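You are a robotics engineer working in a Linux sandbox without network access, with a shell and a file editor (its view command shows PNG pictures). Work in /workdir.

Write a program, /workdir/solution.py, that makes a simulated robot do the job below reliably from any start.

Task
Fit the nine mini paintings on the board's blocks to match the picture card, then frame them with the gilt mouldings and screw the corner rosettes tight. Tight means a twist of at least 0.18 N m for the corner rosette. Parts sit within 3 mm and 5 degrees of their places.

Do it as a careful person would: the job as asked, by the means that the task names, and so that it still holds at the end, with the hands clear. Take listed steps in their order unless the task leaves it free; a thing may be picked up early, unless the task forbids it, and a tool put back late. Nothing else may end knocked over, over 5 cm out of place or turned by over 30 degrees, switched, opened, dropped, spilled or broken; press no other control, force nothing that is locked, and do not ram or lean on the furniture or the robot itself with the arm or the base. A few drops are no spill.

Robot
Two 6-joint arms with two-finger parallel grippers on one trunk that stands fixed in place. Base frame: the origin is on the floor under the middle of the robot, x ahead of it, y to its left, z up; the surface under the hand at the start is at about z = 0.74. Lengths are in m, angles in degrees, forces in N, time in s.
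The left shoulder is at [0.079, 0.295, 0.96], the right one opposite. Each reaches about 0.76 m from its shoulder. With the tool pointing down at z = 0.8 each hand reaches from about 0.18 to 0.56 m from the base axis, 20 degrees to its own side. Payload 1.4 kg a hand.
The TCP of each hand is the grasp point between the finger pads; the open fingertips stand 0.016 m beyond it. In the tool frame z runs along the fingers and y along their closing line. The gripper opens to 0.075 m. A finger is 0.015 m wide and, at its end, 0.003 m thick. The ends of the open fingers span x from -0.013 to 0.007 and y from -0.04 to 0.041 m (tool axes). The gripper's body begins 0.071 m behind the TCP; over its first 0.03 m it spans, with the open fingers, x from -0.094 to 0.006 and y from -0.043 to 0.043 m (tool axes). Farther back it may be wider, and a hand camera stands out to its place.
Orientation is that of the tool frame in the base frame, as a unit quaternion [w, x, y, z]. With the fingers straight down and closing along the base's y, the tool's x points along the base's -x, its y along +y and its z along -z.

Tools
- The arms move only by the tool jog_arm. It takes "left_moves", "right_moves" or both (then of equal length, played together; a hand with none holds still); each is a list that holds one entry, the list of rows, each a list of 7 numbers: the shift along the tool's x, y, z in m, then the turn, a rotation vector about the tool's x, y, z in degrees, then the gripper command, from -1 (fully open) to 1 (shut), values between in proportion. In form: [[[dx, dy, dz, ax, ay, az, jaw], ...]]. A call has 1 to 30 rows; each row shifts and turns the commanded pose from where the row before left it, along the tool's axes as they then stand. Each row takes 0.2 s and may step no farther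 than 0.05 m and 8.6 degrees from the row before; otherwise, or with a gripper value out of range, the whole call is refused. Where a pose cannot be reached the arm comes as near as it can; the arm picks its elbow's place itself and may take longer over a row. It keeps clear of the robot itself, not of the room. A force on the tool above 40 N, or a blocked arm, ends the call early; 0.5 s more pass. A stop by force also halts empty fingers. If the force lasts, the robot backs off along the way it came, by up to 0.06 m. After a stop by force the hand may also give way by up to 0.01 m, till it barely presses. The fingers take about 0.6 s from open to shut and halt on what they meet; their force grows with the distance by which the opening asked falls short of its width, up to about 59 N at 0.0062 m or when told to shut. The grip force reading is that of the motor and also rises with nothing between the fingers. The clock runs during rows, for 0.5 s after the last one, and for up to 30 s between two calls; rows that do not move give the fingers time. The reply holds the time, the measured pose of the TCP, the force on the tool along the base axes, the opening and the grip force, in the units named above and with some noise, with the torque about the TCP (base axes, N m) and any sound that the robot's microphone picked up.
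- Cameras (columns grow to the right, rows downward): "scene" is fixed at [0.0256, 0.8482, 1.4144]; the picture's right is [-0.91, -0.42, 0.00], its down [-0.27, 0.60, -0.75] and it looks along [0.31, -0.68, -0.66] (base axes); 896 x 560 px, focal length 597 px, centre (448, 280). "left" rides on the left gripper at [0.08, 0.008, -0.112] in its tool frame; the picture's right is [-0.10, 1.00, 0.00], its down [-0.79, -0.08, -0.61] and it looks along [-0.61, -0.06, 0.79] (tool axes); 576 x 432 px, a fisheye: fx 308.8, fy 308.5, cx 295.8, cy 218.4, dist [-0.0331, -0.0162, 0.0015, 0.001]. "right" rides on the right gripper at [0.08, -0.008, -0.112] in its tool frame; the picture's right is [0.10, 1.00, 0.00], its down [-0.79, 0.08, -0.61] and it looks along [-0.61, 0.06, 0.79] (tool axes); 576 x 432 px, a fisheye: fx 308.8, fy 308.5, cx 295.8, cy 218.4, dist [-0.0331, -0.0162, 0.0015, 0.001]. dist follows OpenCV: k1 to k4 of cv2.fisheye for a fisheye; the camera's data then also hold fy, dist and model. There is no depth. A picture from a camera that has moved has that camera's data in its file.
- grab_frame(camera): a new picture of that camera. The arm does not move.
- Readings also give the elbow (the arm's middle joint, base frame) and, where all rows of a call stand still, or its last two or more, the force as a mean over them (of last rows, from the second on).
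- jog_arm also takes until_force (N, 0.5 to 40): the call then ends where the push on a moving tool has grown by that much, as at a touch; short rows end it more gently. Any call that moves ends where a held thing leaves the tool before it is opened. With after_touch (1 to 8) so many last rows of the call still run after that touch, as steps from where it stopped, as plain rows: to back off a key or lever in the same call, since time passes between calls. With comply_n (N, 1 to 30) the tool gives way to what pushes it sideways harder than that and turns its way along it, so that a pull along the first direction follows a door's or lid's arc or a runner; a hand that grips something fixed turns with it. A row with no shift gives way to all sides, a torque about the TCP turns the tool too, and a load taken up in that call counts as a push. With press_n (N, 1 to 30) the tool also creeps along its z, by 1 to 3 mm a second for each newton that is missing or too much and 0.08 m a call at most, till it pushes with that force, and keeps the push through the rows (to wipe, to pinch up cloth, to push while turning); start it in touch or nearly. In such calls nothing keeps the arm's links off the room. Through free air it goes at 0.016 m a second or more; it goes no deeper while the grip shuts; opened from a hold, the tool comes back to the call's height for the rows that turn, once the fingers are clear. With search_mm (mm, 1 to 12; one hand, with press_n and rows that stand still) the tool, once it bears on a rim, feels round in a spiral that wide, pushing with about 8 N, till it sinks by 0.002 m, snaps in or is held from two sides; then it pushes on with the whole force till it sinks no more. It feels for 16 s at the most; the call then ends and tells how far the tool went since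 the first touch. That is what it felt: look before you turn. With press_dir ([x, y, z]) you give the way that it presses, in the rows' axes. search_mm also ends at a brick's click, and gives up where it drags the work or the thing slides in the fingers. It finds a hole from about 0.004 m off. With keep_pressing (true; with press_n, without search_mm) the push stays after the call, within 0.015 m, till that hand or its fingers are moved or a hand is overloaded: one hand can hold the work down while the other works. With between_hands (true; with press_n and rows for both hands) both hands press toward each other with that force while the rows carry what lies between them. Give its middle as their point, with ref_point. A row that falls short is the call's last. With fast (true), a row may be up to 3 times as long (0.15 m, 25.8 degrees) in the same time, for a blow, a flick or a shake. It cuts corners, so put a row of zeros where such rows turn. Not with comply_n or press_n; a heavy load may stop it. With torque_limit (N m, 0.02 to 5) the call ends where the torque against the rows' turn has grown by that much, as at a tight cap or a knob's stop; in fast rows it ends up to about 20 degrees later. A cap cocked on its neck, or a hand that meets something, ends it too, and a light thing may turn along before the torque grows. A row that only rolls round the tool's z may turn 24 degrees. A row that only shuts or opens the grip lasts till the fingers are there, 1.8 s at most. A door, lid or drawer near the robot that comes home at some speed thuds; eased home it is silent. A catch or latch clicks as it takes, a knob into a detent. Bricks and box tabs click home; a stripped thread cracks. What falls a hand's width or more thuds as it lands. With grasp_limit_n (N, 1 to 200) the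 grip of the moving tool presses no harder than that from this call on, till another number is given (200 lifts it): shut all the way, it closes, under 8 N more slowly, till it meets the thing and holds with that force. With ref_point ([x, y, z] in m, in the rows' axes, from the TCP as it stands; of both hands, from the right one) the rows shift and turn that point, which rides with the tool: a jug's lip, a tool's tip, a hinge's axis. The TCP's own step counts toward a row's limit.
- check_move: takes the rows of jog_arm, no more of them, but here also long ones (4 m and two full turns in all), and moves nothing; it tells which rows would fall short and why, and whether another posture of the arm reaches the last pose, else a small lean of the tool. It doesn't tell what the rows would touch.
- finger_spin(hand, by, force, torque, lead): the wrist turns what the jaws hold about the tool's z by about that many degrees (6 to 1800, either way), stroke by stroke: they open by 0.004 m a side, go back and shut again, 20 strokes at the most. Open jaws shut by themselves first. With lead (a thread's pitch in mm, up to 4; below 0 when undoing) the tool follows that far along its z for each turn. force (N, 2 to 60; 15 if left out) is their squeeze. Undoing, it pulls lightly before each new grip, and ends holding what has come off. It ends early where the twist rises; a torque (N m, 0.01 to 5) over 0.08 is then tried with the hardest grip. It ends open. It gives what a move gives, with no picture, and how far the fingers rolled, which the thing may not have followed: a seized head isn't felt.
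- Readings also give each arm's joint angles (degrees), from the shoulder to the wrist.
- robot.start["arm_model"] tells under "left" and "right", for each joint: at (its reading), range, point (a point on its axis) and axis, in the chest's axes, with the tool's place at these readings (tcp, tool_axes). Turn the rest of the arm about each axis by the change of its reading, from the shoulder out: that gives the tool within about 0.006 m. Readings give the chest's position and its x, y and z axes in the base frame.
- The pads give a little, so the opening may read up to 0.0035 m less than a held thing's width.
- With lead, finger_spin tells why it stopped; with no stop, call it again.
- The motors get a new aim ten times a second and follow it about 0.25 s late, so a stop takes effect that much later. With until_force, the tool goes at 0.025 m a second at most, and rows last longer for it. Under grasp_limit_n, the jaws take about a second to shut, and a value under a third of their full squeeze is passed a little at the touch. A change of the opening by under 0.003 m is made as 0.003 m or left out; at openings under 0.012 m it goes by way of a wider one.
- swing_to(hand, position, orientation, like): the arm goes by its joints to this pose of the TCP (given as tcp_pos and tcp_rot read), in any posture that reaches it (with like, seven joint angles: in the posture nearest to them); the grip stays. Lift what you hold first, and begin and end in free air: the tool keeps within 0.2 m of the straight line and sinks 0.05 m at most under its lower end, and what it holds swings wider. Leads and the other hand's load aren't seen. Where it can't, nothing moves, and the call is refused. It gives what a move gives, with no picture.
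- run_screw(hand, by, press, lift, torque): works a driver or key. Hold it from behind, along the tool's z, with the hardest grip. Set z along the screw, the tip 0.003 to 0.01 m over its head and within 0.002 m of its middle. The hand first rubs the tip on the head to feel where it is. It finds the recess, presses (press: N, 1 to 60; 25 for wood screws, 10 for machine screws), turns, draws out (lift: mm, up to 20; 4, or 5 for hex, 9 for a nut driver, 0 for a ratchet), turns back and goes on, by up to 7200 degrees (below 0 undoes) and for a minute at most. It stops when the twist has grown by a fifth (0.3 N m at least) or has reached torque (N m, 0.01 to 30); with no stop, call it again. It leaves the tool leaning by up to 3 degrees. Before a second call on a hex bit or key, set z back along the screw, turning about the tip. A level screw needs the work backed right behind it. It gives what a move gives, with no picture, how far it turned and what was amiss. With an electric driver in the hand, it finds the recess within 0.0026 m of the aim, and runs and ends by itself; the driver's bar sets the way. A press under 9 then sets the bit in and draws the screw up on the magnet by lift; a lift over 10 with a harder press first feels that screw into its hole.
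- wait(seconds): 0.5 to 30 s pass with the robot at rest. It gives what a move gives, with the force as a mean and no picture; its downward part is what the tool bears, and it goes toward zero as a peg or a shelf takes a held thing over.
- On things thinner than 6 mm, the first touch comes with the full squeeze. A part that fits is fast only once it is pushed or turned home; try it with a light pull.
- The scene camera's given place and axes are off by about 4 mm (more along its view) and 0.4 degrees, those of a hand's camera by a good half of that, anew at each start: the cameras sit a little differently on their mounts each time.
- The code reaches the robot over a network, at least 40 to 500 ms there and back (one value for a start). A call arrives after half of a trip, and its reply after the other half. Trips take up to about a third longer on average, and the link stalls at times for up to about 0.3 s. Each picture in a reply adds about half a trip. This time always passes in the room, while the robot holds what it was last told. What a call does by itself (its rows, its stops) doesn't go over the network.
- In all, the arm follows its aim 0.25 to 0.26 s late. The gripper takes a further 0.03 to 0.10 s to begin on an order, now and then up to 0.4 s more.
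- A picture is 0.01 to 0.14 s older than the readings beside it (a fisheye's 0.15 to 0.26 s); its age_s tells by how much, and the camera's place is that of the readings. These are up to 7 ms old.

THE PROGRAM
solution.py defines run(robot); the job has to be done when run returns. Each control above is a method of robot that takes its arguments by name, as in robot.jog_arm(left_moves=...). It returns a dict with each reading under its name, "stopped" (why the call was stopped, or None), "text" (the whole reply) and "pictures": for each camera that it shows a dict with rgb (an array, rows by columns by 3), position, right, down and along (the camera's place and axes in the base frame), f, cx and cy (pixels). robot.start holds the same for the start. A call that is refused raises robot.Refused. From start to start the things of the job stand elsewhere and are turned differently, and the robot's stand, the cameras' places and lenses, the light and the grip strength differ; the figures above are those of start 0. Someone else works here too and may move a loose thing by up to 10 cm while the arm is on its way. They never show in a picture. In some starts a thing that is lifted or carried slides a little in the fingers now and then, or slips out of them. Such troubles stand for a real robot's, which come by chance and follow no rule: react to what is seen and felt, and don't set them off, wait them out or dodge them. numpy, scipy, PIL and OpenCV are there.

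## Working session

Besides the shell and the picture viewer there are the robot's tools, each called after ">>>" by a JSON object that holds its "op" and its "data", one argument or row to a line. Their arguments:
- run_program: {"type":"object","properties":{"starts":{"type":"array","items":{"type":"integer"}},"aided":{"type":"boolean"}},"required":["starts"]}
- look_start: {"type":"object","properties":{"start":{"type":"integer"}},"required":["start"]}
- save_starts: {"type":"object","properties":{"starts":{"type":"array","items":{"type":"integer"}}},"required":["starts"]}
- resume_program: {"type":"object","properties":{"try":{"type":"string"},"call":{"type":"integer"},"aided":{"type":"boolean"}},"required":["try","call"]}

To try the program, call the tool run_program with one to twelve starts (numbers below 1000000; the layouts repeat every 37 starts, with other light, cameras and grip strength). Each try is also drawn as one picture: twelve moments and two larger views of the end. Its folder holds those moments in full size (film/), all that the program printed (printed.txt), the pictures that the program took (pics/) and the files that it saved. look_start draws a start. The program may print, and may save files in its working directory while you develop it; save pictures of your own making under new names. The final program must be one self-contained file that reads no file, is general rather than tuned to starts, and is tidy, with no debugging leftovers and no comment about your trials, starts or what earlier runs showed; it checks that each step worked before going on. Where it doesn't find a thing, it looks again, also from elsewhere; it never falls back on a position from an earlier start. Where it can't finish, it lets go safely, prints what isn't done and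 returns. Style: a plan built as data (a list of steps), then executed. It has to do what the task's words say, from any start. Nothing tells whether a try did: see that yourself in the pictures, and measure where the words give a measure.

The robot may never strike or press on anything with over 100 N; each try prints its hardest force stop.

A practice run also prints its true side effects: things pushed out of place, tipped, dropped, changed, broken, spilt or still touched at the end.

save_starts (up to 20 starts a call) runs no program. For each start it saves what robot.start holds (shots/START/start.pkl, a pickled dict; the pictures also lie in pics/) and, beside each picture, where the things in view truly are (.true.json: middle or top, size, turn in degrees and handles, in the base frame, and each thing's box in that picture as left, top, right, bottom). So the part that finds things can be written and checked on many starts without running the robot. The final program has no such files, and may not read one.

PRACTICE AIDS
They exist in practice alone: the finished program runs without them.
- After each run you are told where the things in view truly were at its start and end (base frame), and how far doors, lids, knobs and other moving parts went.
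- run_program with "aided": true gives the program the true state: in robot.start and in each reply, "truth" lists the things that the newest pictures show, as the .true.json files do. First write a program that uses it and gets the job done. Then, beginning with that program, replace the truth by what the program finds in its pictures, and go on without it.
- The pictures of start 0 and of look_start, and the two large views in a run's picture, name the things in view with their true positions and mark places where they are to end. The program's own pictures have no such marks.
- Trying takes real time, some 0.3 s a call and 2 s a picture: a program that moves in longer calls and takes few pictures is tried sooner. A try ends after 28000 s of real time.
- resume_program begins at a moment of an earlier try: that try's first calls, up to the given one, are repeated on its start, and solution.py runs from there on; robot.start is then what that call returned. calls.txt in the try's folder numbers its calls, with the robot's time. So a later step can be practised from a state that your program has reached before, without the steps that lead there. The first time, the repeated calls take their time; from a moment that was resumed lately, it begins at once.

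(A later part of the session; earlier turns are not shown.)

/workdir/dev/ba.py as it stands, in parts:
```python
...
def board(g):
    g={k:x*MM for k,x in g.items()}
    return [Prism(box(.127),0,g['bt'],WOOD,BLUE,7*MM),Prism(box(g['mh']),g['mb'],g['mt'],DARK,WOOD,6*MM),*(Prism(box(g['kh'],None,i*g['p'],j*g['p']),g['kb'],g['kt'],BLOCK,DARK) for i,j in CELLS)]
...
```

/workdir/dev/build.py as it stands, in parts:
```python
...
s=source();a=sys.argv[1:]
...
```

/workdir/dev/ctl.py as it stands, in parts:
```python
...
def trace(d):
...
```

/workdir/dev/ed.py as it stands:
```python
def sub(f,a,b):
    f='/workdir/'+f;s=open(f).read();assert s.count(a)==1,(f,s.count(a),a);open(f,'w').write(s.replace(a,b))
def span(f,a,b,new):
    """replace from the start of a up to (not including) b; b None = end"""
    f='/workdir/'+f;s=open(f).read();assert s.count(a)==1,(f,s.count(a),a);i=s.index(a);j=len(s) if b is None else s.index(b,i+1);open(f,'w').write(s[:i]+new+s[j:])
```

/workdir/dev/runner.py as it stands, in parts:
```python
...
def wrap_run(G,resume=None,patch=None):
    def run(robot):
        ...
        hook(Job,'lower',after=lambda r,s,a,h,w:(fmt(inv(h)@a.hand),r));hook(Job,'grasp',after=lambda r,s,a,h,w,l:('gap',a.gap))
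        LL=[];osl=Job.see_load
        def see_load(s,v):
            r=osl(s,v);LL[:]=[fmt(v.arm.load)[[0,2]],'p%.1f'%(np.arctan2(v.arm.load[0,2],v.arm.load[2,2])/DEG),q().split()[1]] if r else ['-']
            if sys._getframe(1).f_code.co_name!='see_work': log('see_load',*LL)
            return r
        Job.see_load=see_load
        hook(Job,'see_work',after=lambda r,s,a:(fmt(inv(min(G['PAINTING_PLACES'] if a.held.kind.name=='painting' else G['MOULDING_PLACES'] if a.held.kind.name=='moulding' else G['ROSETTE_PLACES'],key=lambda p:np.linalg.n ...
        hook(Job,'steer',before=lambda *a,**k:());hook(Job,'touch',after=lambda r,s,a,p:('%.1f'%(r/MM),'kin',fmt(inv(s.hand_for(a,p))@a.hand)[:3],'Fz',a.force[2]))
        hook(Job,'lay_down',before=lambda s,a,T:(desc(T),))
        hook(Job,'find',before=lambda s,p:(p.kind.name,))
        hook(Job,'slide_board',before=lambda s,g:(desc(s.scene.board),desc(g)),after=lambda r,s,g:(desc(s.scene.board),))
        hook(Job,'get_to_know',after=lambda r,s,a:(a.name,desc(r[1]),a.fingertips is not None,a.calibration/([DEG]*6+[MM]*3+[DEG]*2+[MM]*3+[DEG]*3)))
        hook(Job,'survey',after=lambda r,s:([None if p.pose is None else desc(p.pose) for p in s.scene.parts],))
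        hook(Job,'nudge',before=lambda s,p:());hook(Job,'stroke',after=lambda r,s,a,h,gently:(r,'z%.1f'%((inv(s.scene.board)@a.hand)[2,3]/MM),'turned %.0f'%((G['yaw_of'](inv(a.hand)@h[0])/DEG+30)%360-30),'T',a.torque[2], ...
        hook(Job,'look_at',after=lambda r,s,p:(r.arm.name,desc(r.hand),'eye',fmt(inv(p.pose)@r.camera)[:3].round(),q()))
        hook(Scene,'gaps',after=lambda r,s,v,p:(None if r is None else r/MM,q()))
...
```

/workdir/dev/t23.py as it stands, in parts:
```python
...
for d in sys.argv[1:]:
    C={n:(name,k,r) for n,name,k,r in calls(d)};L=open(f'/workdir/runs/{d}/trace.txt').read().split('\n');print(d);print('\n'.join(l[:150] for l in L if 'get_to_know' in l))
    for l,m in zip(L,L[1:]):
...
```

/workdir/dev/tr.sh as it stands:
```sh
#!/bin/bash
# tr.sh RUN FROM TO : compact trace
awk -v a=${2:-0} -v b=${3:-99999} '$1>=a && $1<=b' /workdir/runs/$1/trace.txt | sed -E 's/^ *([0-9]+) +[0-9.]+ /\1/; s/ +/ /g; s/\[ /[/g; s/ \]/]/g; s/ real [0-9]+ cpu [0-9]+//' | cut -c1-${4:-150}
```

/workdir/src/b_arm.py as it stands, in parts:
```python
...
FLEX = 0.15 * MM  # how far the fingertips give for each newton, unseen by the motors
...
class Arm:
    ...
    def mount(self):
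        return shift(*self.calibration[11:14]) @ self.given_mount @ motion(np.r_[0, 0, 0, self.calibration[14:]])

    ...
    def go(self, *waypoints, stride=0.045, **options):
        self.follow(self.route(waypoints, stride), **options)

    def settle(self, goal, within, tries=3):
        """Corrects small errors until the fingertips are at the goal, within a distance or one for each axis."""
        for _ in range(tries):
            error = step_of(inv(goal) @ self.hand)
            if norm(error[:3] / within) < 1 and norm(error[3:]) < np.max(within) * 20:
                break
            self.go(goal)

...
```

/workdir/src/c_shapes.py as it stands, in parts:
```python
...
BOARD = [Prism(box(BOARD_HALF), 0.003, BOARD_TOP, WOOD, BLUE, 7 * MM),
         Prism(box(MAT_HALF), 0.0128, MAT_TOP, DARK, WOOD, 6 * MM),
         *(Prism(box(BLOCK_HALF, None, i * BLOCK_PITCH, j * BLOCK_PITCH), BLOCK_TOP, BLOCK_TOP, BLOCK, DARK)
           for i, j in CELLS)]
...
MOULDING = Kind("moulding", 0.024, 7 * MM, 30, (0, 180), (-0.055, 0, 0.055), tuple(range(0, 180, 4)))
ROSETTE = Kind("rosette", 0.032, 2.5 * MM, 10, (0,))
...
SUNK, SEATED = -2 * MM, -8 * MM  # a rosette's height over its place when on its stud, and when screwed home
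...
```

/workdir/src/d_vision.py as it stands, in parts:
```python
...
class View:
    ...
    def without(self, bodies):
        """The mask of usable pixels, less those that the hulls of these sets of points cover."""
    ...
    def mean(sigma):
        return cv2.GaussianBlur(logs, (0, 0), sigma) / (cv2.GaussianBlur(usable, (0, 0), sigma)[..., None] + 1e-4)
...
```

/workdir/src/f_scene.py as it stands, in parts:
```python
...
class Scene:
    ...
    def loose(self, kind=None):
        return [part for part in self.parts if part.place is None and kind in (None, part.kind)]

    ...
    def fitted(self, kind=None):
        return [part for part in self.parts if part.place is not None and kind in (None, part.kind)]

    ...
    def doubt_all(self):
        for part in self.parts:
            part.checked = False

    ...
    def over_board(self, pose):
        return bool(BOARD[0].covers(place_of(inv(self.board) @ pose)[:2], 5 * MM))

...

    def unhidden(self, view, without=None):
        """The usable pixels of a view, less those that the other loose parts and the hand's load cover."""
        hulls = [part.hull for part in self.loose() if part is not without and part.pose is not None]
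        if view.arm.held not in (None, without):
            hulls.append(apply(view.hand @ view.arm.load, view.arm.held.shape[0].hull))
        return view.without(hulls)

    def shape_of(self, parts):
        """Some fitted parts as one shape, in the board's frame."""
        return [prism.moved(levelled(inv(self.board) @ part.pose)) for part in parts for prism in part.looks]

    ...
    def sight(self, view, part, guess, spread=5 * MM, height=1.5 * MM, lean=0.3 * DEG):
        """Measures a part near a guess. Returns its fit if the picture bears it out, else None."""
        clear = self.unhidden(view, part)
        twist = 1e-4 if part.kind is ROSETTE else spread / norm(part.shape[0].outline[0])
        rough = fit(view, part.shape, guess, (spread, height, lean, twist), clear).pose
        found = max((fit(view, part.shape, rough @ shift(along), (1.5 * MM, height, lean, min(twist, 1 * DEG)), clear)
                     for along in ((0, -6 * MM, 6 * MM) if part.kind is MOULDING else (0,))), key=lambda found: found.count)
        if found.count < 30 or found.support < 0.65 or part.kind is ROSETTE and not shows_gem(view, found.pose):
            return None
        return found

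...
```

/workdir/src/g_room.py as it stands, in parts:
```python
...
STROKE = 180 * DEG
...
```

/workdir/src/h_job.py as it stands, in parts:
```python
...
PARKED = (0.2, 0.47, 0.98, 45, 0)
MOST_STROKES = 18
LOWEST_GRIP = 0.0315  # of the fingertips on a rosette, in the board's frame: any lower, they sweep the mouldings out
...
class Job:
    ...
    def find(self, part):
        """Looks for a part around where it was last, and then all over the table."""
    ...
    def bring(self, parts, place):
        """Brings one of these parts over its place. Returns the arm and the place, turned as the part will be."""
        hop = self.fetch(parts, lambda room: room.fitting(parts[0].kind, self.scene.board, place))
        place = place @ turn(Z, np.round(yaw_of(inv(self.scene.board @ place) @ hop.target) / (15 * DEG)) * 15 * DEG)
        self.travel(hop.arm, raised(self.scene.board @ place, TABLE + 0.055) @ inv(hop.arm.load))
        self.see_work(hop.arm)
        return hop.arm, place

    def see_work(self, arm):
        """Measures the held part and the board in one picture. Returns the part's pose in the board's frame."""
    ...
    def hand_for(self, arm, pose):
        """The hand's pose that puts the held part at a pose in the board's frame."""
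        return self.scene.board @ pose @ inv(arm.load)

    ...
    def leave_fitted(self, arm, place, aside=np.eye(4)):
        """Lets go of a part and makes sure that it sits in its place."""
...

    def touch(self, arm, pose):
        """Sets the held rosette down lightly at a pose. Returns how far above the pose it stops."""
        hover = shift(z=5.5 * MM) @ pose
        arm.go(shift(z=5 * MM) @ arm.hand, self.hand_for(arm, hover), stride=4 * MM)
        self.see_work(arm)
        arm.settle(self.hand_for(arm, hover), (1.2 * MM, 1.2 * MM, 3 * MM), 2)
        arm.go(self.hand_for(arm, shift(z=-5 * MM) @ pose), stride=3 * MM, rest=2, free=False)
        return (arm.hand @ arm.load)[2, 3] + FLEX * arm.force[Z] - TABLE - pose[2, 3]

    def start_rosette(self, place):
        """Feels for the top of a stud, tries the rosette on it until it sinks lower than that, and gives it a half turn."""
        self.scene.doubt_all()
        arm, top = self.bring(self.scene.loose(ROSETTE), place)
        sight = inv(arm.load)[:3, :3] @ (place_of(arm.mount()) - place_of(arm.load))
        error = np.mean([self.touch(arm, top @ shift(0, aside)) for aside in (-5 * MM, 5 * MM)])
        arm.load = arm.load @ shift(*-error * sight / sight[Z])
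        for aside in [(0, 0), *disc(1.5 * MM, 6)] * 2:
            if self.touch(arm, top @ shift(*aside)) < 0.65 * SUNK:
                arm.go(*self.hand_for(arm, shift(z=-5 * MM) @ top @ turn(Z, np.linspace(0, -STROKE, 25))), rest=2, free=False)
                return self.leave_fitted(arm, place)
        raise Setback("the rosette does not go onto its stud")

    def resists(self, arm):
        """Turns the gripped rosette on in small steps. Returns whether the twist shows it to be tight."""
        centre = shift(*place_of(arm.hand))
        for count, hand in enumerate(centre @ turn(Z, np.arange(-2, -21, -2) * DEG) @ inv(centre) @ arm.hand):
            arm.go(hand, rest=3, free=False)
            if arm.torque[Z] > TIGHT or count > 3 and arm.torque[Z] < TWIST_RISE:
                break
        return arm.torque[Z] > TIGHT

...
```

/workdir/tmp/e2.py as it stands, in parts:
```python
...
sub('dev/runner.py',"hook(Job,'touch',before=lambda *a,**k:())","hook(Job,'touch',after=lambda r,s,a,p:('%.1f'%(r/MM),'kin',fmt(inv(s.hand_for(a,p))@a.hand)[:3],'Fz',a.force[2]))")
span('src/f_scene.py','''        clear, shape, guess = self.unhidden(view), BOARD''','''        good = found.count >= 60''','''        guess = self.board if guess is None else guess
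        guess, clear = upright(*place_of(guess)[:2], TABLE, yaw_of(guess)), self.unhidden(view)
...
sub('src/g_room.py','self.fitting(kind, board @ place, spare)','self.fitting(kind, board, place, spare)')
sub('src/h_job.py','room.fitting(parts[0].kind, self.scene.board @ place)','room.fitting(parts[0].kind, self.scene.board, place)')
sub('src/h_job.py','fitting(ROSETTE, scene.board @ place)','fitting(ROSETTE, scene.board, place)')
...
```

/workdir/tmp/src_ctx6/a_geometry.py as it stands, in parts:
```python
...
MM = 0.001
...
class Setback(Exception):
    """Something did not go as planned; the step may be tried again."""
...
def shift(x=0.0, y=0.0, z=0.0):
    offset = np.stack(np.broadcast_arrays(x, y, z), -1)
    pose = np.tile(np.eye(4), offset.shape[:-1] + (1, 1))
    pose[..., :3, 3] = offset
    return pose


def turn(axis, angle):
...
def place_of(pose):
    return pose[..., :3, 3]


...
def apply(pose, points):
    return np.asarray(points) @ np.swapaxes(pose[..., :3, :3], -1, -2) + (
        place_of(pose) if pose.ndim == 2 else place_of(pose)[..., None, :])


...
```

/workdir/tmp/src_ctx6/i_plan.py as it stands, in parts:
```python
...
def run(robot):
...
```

>>> {"op": "resume_program", "data": {
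  "try": "runs/022_start9",
  "call": 625,
  "aided": true
}}

```text
start 9: the program ran to its end; ended at 1066 s after 238 calls; force stops 0; side effects: none; picture: runs/028_start9/film.png
truly, at the start (base frame, m): mounting board middle [0.449, -0.011, 0.757], turned -91.0 degrees; mini painting middle [0.576, 0.299, 0.746], turned -34.0 degrees; mini painting middle [0.382, 0.293, 0.746], turned 3.0 degrees; mini painting middle [0.438, 0.479, 0.746], turned -87.0 degrees; mini painting middle [0.661, 0.288, 0.746], turned 3.0 degrees; mini painting middle [0.481, 0.346, 0.746], turned -46.0 degrees; mini painting middle [0.647, 0.014, 0.746], turned 53.0 degrees; mini painting middle [0.65, 0.412, 0.746], turned 102.0 degrees; mini painting middle [0.527, 0.186, 0.746], turned 73.0 degrees; mini painting middle [0.614, 0.179, 0.746], turned -19.0 degrees; gilt moulding middle [0.503, -0.201, 0.747], turned 0.0 degrees; gilt moulding middle [0.468, -0.254, 0.747], turned 178.0 degrees; gilt moulding middle [0.515, -0.308, 0.747], turned 177.0 degrees; gilt moulding middle [0.469, -0.362, 0.747], turned 1.0 degrees; corner rosette middle [0.365, -0.459, 0.746], turned -125.0 degrees; corner rosette middle [0.469, -0.43, 0.746], turned 6.0 degrees
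truly, at the end (base frame, m): mounting board middle [0.407, -0.023, 0.757], turned -89.0 degrees; mini painting middle [0.472, 0.044, 0.762], turned -88.0 degrees; mini painting middle [0.473, -0.022, 0.762], turned -89.0 degrees; mini painting middle [0.474, -0.087, 0.762], turned -89.0 degrees; mini painting middle [0.407, -0.023, 0.762], turned -89.0 degrees; mini painting middle [0.408, -0.088, 0.762], turned -88.0 degrees; mini painting middle [0.34, 0.043, 0.762], turned -88.0 degrees; mini painting middle [0.341, -0.024, 0.762], turned -90.0 degrees; mini painting middle [0.342, -0.09, 0.762], turned -89.0 degrees; gilt moulding middle [0.407, -0.14, 0.759], turned 0.0 degrees; gilt moulding middle [0.291, -0.024, 0.759], turned -90.0 degrees; gilt moulding middle [0.405, 0.095, 0.759], turned -178.0 degrees; gilt moulding middle [0.523, -0.021, 0.759], turned 91.0 degrees; corner rosette middle [0.336, -0.188, 0.746], turned -24.0 degrees; corner rosette middle [0.469, -0.43, 0.746], turned 6.0 degrees; corner rosette middle [0.553, -0.464, 0.746], turned 38.0 degrees
^^^^^^
  File "solution.py", line 1590, in bring
    hop = self.fetch(parts, lambda room: room.fitting(parts[0].kind, self.scene.board, place))
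  File "solution.py", line 1484, in fetch
    self.take(hop)
    ~~~~~~~~~^^^^^
  File "/workdir/dev/runner.py", line 32, in f
    try: r=o(*a,**k)
           ~^^^^^^^^
  File "solution.py", line 1428, in take
    self.grasp(arm, hop.source @ hop.grasp, width, locate)
    ~~~~~~~~~~^^^^^^^^^^^^^^^^^^^^^^^^^^^^^^^^^^^^^^^^^^^^
  File "/workdir/dev/runner.py", line 32, in f
    try: r=o(*a,**k)
           ~^^^^^^^^
  File "solution.py", line 1391, in grasp
    hand = locate(self.look(arm))
  File "solution.py", line 1419, in locate
    self.see_part(view, part)
    ~~~~~~~~~~~~~^^^^^^^^^^^^
  File "solution.py", line 1413, in see_part
    raise Setback(f"the {part.kind.name} is not where it was")
<run_path>.Setback: the rosette is not where it was
```

```bash
cd /workdir; cat > dev/t32.py <<'EOF'
import sys,re,subprocess
d=sys.argv[1]
tm={int(l.split()[0]):l for l in subprocess.run(['python','/workdir/dev/tm.py',d],capture_output=True,text=True).stdout.splitlines() if l.split()[0].isdigit()}
for l in open(f'/workdir/runs/{d}/trace.txt'):
    if 'PECK' in l or 'CORNER' in l:
        n=int(l.split()[0]);t=tm.get(n,'');print(n,re.sub(r'\s+',' ',' '.join(l.split()[3:])).replace('[ ','[').replace(' ]',']'),t[t.find('{'):].strip()[:70])
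EOF
python dev/t32.py 028_start9; tail -32 runs/028_start9/trace.txt | head -14 | cut -c1-150
```

```text
642 right [114.7 -114.7 33.5 0. 0. 105.] {'R3': (-1, -2, 66, -20, 1)}
650 ref -0.5 F 4.0 kin [-0.7 -3.6] seen [-0.1 -2.6 -2.1] {'R3': (5, -2, 40, -19, 0)}
656 ref -0.7 F 1.8 kin [-1.3 4.5] seen [-0. 5. -2.] {'R3': (-3, -4, 40, -19, 0)}
663 try -1.7 F 1.7 kin [0.2 0.1] seen [2. 0.7 -2.6] {'M3': (1, 2, 0, 0), 'M1': (0, 1, -1, 0), 'M0': (0, 2, 0, 0), 'R3': (0
669 try 0.3 F 0.2 kin [-0.4 -0.8] seen [0.9 -1.3 -0.8] {'R3': (2, -1, 41, -16, 0)}
674 try -0.2 F -0.4 kin [0.6 -0.1] seen [3.3 1.8 -1.1] {'R3': (-1, 0, 40, -11, 1)}
680 try 0.6 F 3.6 kin [-0.9 -0.6] seen [-1.9 -0.2 -1.] {'R3': (2, -4, 40, -11, 2)}
687 try -1.6 F 1.9 kin [0.7 0.6] seen [2.5 1.5 -2.8] {'M0': (2, 2, 0, 0), 'R3': (-1, -1, 38, -17, 0)}
693 try -0.0 F 0.8 kin [-1. 0.4] seen [-1.5 1.6 -1.3] {'R3': (1, -4, 40, -17, 1)}
699 try 0.0 F 3.3 kin [-1.6 -0.5] seen [-1.3 -0.1 -1.3] {'R3': (2, -3, 40, -16, 1)}
704 try -0.2 F 2.1 kin [-1.4 0.9] seen [0.3 1.3 -1.3] {'R3': (1, -2, 40, -17, 0)}
708 try -0.2 F 2.0 kin [-0.2 -0.3] seen [0. 0.3 -1.3] {'R3': (2, -2, 40, -17, 0)}
713 try -0.0 F 2.1 kin [-1.2 -1.5] seen [-1.2 -0.8 -1.4] {'R3': (3, -3, 40, -17, 0)}
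720 try -1.7 F 1.0 kin [-0.6 0.8] seen [2.6 1.7 -2.9] {'R3': (0, 0, 38, -10, 0)}
725 try -0.1 F 0.4 kin [0.2 1.8] seen [1.2 2.2 -1.7] {'R3': (0, -2, 40, -10, 1)}
731 ref 0.1 F 3.9 kin [-0.2 5.3] seen [0. 5.4 -1.7] {'R3': (-3, -4, 40, -10, 0)}
764 right [-114.7 -114.7 33.5 0. 0. 105.] {'R2': (3, -3, 64, -10, 0)}
769 ref -0.4 F 6.6 kin [0. -3.8] seen [1.1 -3.3 -0.7] {'R2': (3, 0, 40, -11, 1)}
774 ref -0.7 F 6.1 kin [0.1 5.2] seen [1.2 5.1 -0.6] {'R2': (-5, -2, 40, -11, 1)}
779 try -0.0 F 5.2 kin [-0.1 0.9] seen [-0.4 1.5 0.] {'R2': (-1, -2, 40, -11, 1)}
783 try -0.3 F 5.4 kin [-0.9 0.5] seen [-1. 0.8 -0.2] {'R2': (0, -3, 40, -11, 0)}
789 try -1.2 F 7.7 kin [0.2 -0.6] seen [0.9 -0.1 -1.4] {'M2': (0, 3, -1, 0), 'R2': (-1, 0, 38, -11, 0)}
795 try -0.1 F 6.1 kin [2.4 -2.9] seen [3.1 -1.8 0.1] {'R2': (0, 3, 40, -11, 1)}
800 try 0.1 F 8.3 kin [-0.8 2.9] seen [-0.6 3. -0.] {'R2': (-3, -2, 40, -11, 0)}
805 try -1.8 F 4.7 kin [0.8 -0.7] seen [0.6 -0.2 -1.6] {'R2': (-1, 0, 38, -7, 0)}
811 try -0.3 F 5.6 kin [-1.6 0.4] seen [-2.6 0.9 -0.1] {'R2': (0, -3, 40, -8, 0)}
817 try -0.4 F 4.9 kin [-0.6 1.2] seen [0.9 2.4 -0.1] {'R2': (-3, 0, 40, -7, 0)}
821 try -0.1 F 7.1 kin [-0.9 -2.1] seen [-1.3 -1.8 -0.1] {'R2': (2, -1, 40, -8, 1)}
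827 try -1.9 F 5.1 kin [-0.7 -0.4] seen [1.4 0.4 -1.6] {'M2': (2, 2, -1, 0), 'M1': (0, 3, 1, 0), 'M0': (0, 1, 0, 0), 'R2': (-
832 try 0.1 F 7.1 kin [-0.1 2.] seen [-0.3 2.9 0.1] {'R2': (-3, -1, 40, -11, 1)}
838 try -0.1 F 6.9 kin [-0.9 1.8] seen [-0.8 2.2 -0.1] {'R2': (-2, -1, 40, -11, 0)}
843 ref -0.4 F 5.9 kin [0.4 4.] seen [1.3 3.9 0.] {'R2': (-4, 0, 40, -11, 0)}
 863 1065.5    sight rosette FAIL [ 0.4 -0.6  0.8 -0.2 -0.7  0. ] n40 s0.62
 863 1065.5  Traceback (most recent call last):
  File "/workdir/dev/runner.py", line 91, in run
    G['plain_run'](R)
    ~~~~~~~~~~~~~~^^^
  File "/workdir/dev/p_peck.py", line 7, in run
    arm,top=job.bring([part],place)
            ~~~~~~~~~^^^^^^^^^^^^^^
  File "solution.py", line 1590, in bring
    hop = self.fetch(parts, lambda room: room.fitting(parts[0].kind, self.scene.board, place))
  File "solution.py", line 1484, in fetch
    self.take(hop)
    ~~~~~~~~~^^^^^
  File "/workdir/dev/runner.py", line 32, in f
```

```bash
cd /workdir/dev; grep -B8 "rosette FAIL" ../runs/028_start9/trace.txt | cut -c1-150; ls ../runs/028_start9/views | sort -n | tail -3; python rv.py 028_start9 860,863 2 3 110
```

```text
 843 1037.9  see_work [ -4.1   0.3   0.   -0.1  -0.3 104.8] B [395.3 -22.5   0.8] n847 s0.93 F [-1.  -0.7  5.9] L [-2.4 -2. ] p9.2 s1.00
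 843 1037.9  PECK ref -0.4 F 5.9 kin [0.4 4. ] seen [1.3 3.9 0. ]
 850 1044.2  see_load [-2.4 -2. ] p9.2 s1.00
 850 1044.2  lay_down (0.323 -0.188 0.740 h92 t0)
 852 1046.4   see_load [-2.3 -1.9] p8.6 s0.75
 854 1049.7   lower [ 0.9 -0.7  1.3 -0.2 -0.2  0.1] True
 858 1054.8  take left rosette 10 from (0.324 -0.189 0.742 h-103 t30) to (0.300 0.141 0.743 h-61 t30) stage e4.4
 861 1064.1    sight rosette OK [ 1.2  0.3  0.1 -0.  -0.6 -0. ] n46 s0.72
 863 1065.5    sight rosette FAIL [ 0.4 -0.6  0.8 -0.2 -0.7  0. ] n40 s0.62
852.pkl
861.pkl
863.pklTraceback (most recent call last):
  File "/workdir/dev/rv.py", line 49, in <module>
    a=sys.argv;show(a[1],[int(x) for x in a[2].split(',')],int(a[3]) if len(a)>3 else 2,float(a[4]) if len(a)>4 else 1.3,int(a[5]) if len(a)>5 else None)
               ~~~~^^^^^^^^^^^^^^^^^^^^^^^^^^^^^^^^^^^^^^^^^^^^^^^^^^^^^^^^^^^^^^^^^^^^^^^^^^^^^^^^^^^^^^^^^^^^^^^^^^^^^^^^^^^^^^^^^^^^^^^^^^^^^^^^^^^^^^
  File "/workdir/dev/rv.py", line 38, in show
    j,v=view_at(d,n);it=[(BOARD+j.scene.shape_of(j.scene.fitted()),j.scene.board)]+[(p.shape,p.pose) for p in j.scene.loose() if p.pose is not None]
        ~~~~~~~^^^^^
  File "/workdir/dev/rv.py", line 19, in view_at
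    j=j or job_at(d,n);r=pickle.load(open(f'/workdir/runs/{d}/views/{n}.pkl','rb'));a=j.arms[r['arm']=='right']
                                     ~~~~^^^^^^^^^^^^^^^^^^^^^^^^^^^^^^^^^^^^^^^^^
FileNotFoundError: [Errno 2] No such file or directory: '/workdir/runs/028_start9/views/860.pkl'
```

View /workdir/tmp/a.png

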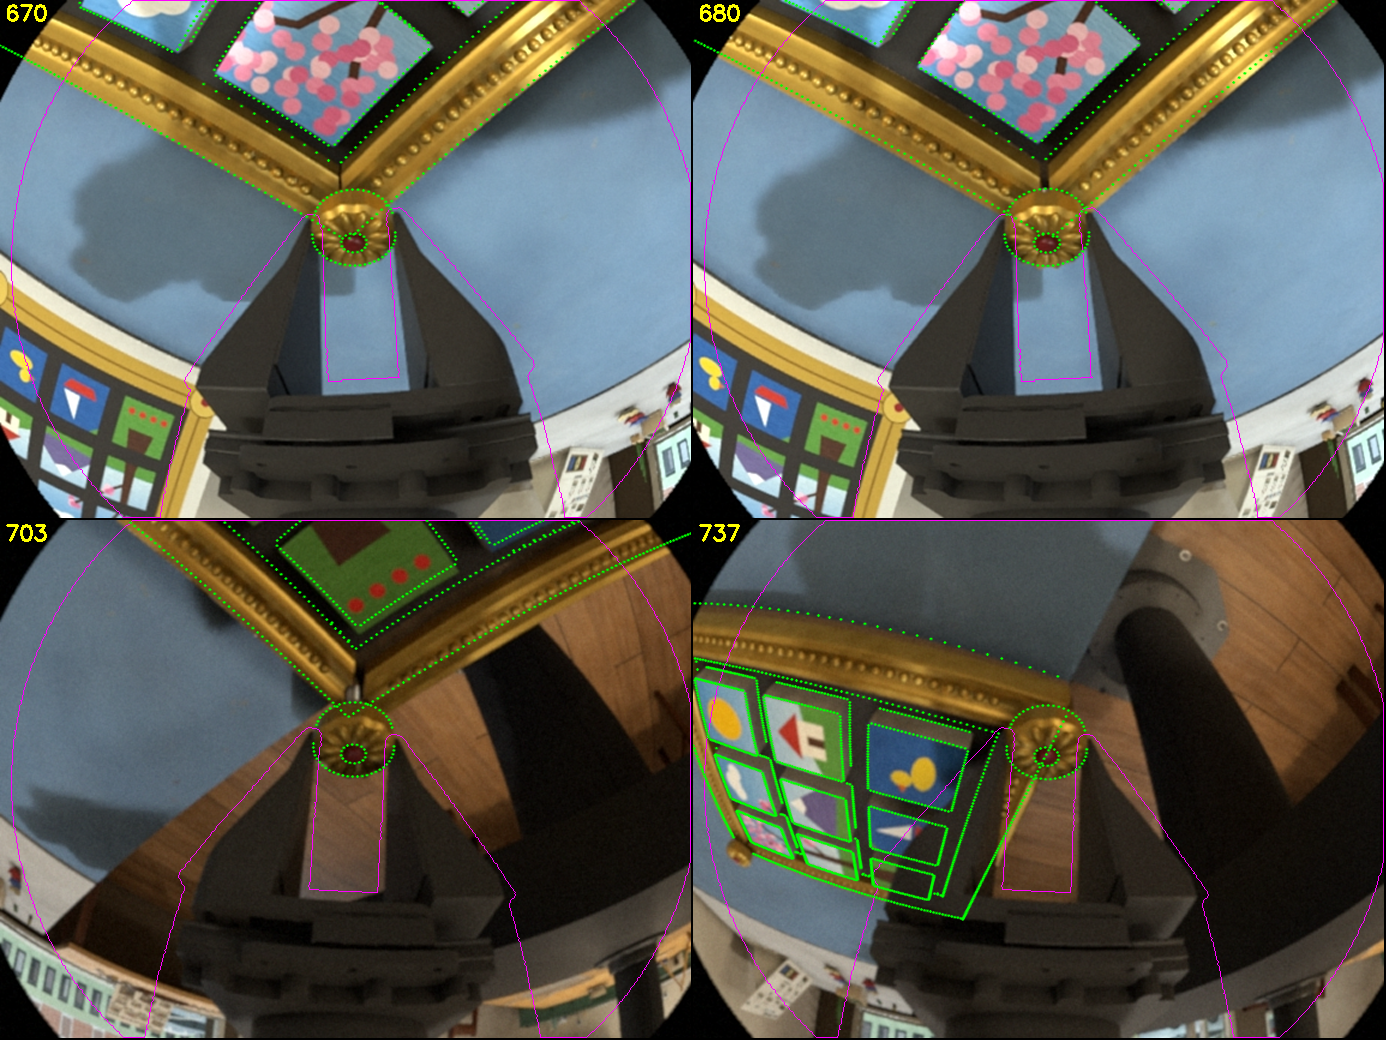

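```bash
cd /workdir/dev; python rv.py 028_start9 861,863 2 2.5 90
```

```text
(no output)
```

View /workdir/tmp/a.png

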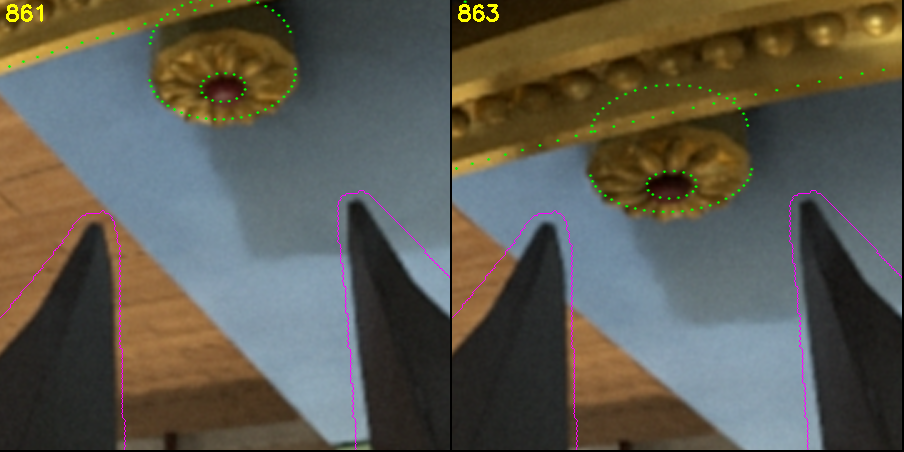

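```bash
cd /workdir; cat > tmp/e3.py <<'EOF'
import sys; sys.path.insert(0,'/workdir/dev')
from ed import *
span('src/h_job.py','    def touch(self, arm, pose):','    def resists(self, arm):','''    def touch(self, arm, pose):
        """Sets the held rosette down lightly at a pose over the board. Returns the height at which it stops."""
        hover = shift(z=5.5 * MM) @ pose
        arm.go(shift(z=5 * MM) @ arm.hand, self.hand_for(arm, hover), stride=4 * MM)
        self.see_work(arm)
        arm.settle(self.hand_for(arm, hover), (1.2 * MM, 1.2 * MM, 3 * MM), 2)
        arm.go(self.hand_for(arm, shift(z=-4.5 * MM) @ pose), stride=3 * MM, rest=2, free=False)
        return (arm.hand @ arm.load)[2, 3] + FLEX * arm.force[Z]

    def start_rosette(self, place):
        """Feels for the top of a stud, tries the rosette on it until it sinks lower than that, and gives it a half turn."""
        self.scene.doubt_all()
        arm, top = self.bring(self.scene.loose(ROSETTE), place)
        felt = np.mean([self.touch(arm, top @ shift(0, aside)) for aside in (-5 * MM, 5 * MM)])
        level, sight = (self.scene.board @ top)[2, 3], place_of(inv(arm.load) @ arm.mount())
        arm.load = arm.load @ shift(*(level - felt) * sight / sight[Z])
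        for count in range(MOST_TOUCHES):
            aside = self.random.normal(0, min(count / 4, 1) * MM, 2)
            if self.touch(arm, top @ SEEN_OFF @ shift(*aside)) < level + SUNK / 2:
                turned = top @ turn(Z, np.linspace(0, -STROKE, 25)) @ SEEN_OFF
                arm.go(*self.hand_for(arm, shift(z=-4.5 * MM) @ turned), rest=2, free=False)
                return self.leave_fitted(arm, place)
        raise Setback("the rosette does not go onto its stud")

''')
sub('src/h_job.py','MOST_STROKES = 18','MOST_TOUCHES, MOST_STROKES = 18, 18\nSEEN_OFF = shift(0.9 * MM)  # a held rosette looks this much farther from the camera than its hole is')
sub('dev/runner.py',"('%.1f'%(r/MM),'kin'","('%.1f'%((r-(s.scene.board@p)[2,3])/MM),'kin'")
span('src/f_scene.py','    def unhidden(self, view','    def shape_of','''    def unhidden(self, view, without=None, beside_board=False):
        """The usable pixels of a view, less those that the other loose parts, the hand's load and perhaps the board cover."""
        hulls = [part.hull for part in self.loose() if part is not without and part.pose is not None]
        if view.arm.held not in (None, without):
            hulls.append(apply(view.hand @ view.arm.load, view.arm.held.shape[0].hull))
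        if beside_board:
            hulls += [apply(self.board, BOARD[0].hull), *(part.hull for part in self.fitted(MOULDING))]
        return view.without(hulls)

''')
sub('src/f_scene.py','clear = self.unhidden(view, part)','clear = self.unhidden(view, part, not self.over_board(guess))')
EOF
python tmp/e3.py; python dev/build.py dev /workdir/runs/022_start9/ck/625.pkl
```

```text
1864 lines
```

>>> {"op": "resume_program", "data": {
  "try": "runs/022_start9",
  "call": 625,
  "aided": true
}}

```text
start 9: the program ran to its end; ended at 1414 s after 382 calls; force stops 0; side effects: none; picture: runs/029_start9/film.png
truly, at the start (base frame, m): mounting board middle [0.449, -0.011, 0.757], turned -91.0 degrees; mini painting middle [0.576, 0.299, 0.746], turned -34.0 degrees; mini painting middle [0.382, 0.293, 0.746], turned 3.0 degrees; mini painting middle [0.438, 0.479, 0.746], turned -87.0 degrees; mini painting middle [0.661, 0.288, 0.746], turned 3.0 degrees; mini painting middle [0.481, 0.346, 0.746], turned -46.0 degrees; mini painting middle [0.647, 0.014, 0.746], turned 53.0 degrees; mini painting middle [0.65, 0.412, 0.746], turned 102.0 degrees; mini painting middle [0.527, 0.186, 0.746], turned 73.0 degrees; mini painting middle [0.614, 0.179, 0.746], turned -19.0 degrees; gilt moulding middle [0.503, -0.201, 0.747], turned 0.0 degrees; gilt moulding middle [0.468, -0.254, 0.747], turned 178.0 degrees; gilt moulding middle [0.515, -0.308, 0.747], turned 177.0 degrees; gilt moulding middle [0.469, -0.362, 0.747], turned 1.0 degrees; corner rosette middle [0.365, -0.459, 0.746], turned -125.0 degrees; corner rosette middle [0.469, -0.43, 0.746], turned 6.0 degrees
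truly, at the end (base frame, m): mounting board middle [0.407, -0.02, 0.757], turned -89.0 degrees; mini painting middle [0.472, 0.046, 0.762], turned -89.0 degrees; mini painting middle [0.473, -0.02, 0.762], turned -89.0 degrees; mini painting middle [0.474, -0.085, 0.762], turned -89.0 degrees; mini painting middle [0.406, 0.046, 0.762], turned -89.0 degrees; mini painting middle [0.407, -0.02, 0.762], turned -89.0 degrees; mini painting middle [0.408, -0.086, 0.762], turned -89.0 degrees; mini painting middle [0.341, 0.045, 0.762], turned -89.0 degrees; mini painting middle [0.341, -0.022, 0.762], turned -89.0 degrees; mini painting middle [0.342, -0.088, 0.762], turned -89.0 degrees; gilt moulding middle [0.409, -0.136, 0.759], turned 1.0 degrees; gilt moulding middle [0.292, -0.023, 0.761], turned -89.0 degrees; gilt moulding middle [0.405, 0.094, 0.759], turned -179.0 degrees; gilt moulding middle [0.522, -0.019, 0.759], turned 91.0 degrees; corner rosette middle [0.365, -0.459, 0.746], turned -125.0 degrees; corner rosette middle [0.469, -0.43, 0.746], turned 6.0 degrees
start rosette 1: the rosette does not sit in its place
find lost parts: a rosette is not to be found
find lost parts: a rosette is not to be found
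find lost parts: a rosette is not to be found
find lost parts: a rosette is not to be found
Not done: find lost parts; start rosette 1; start rosette 2; start rosette 3; start rosette 4; check moulding 1; check moulding 2; check moulding 3; check moulding 4; tighten rosette 1; tighten rosette 2; tighten rosette 3; tighten rosette 4; slide the board back; check painting 1; check painting 2; check painting 3; check painting 4; check painting 5; check painting 6; check painting 7; check painting 8; check painting 9; check rosette 1; check rosette 2; check rosette 3; check rosette 4
```

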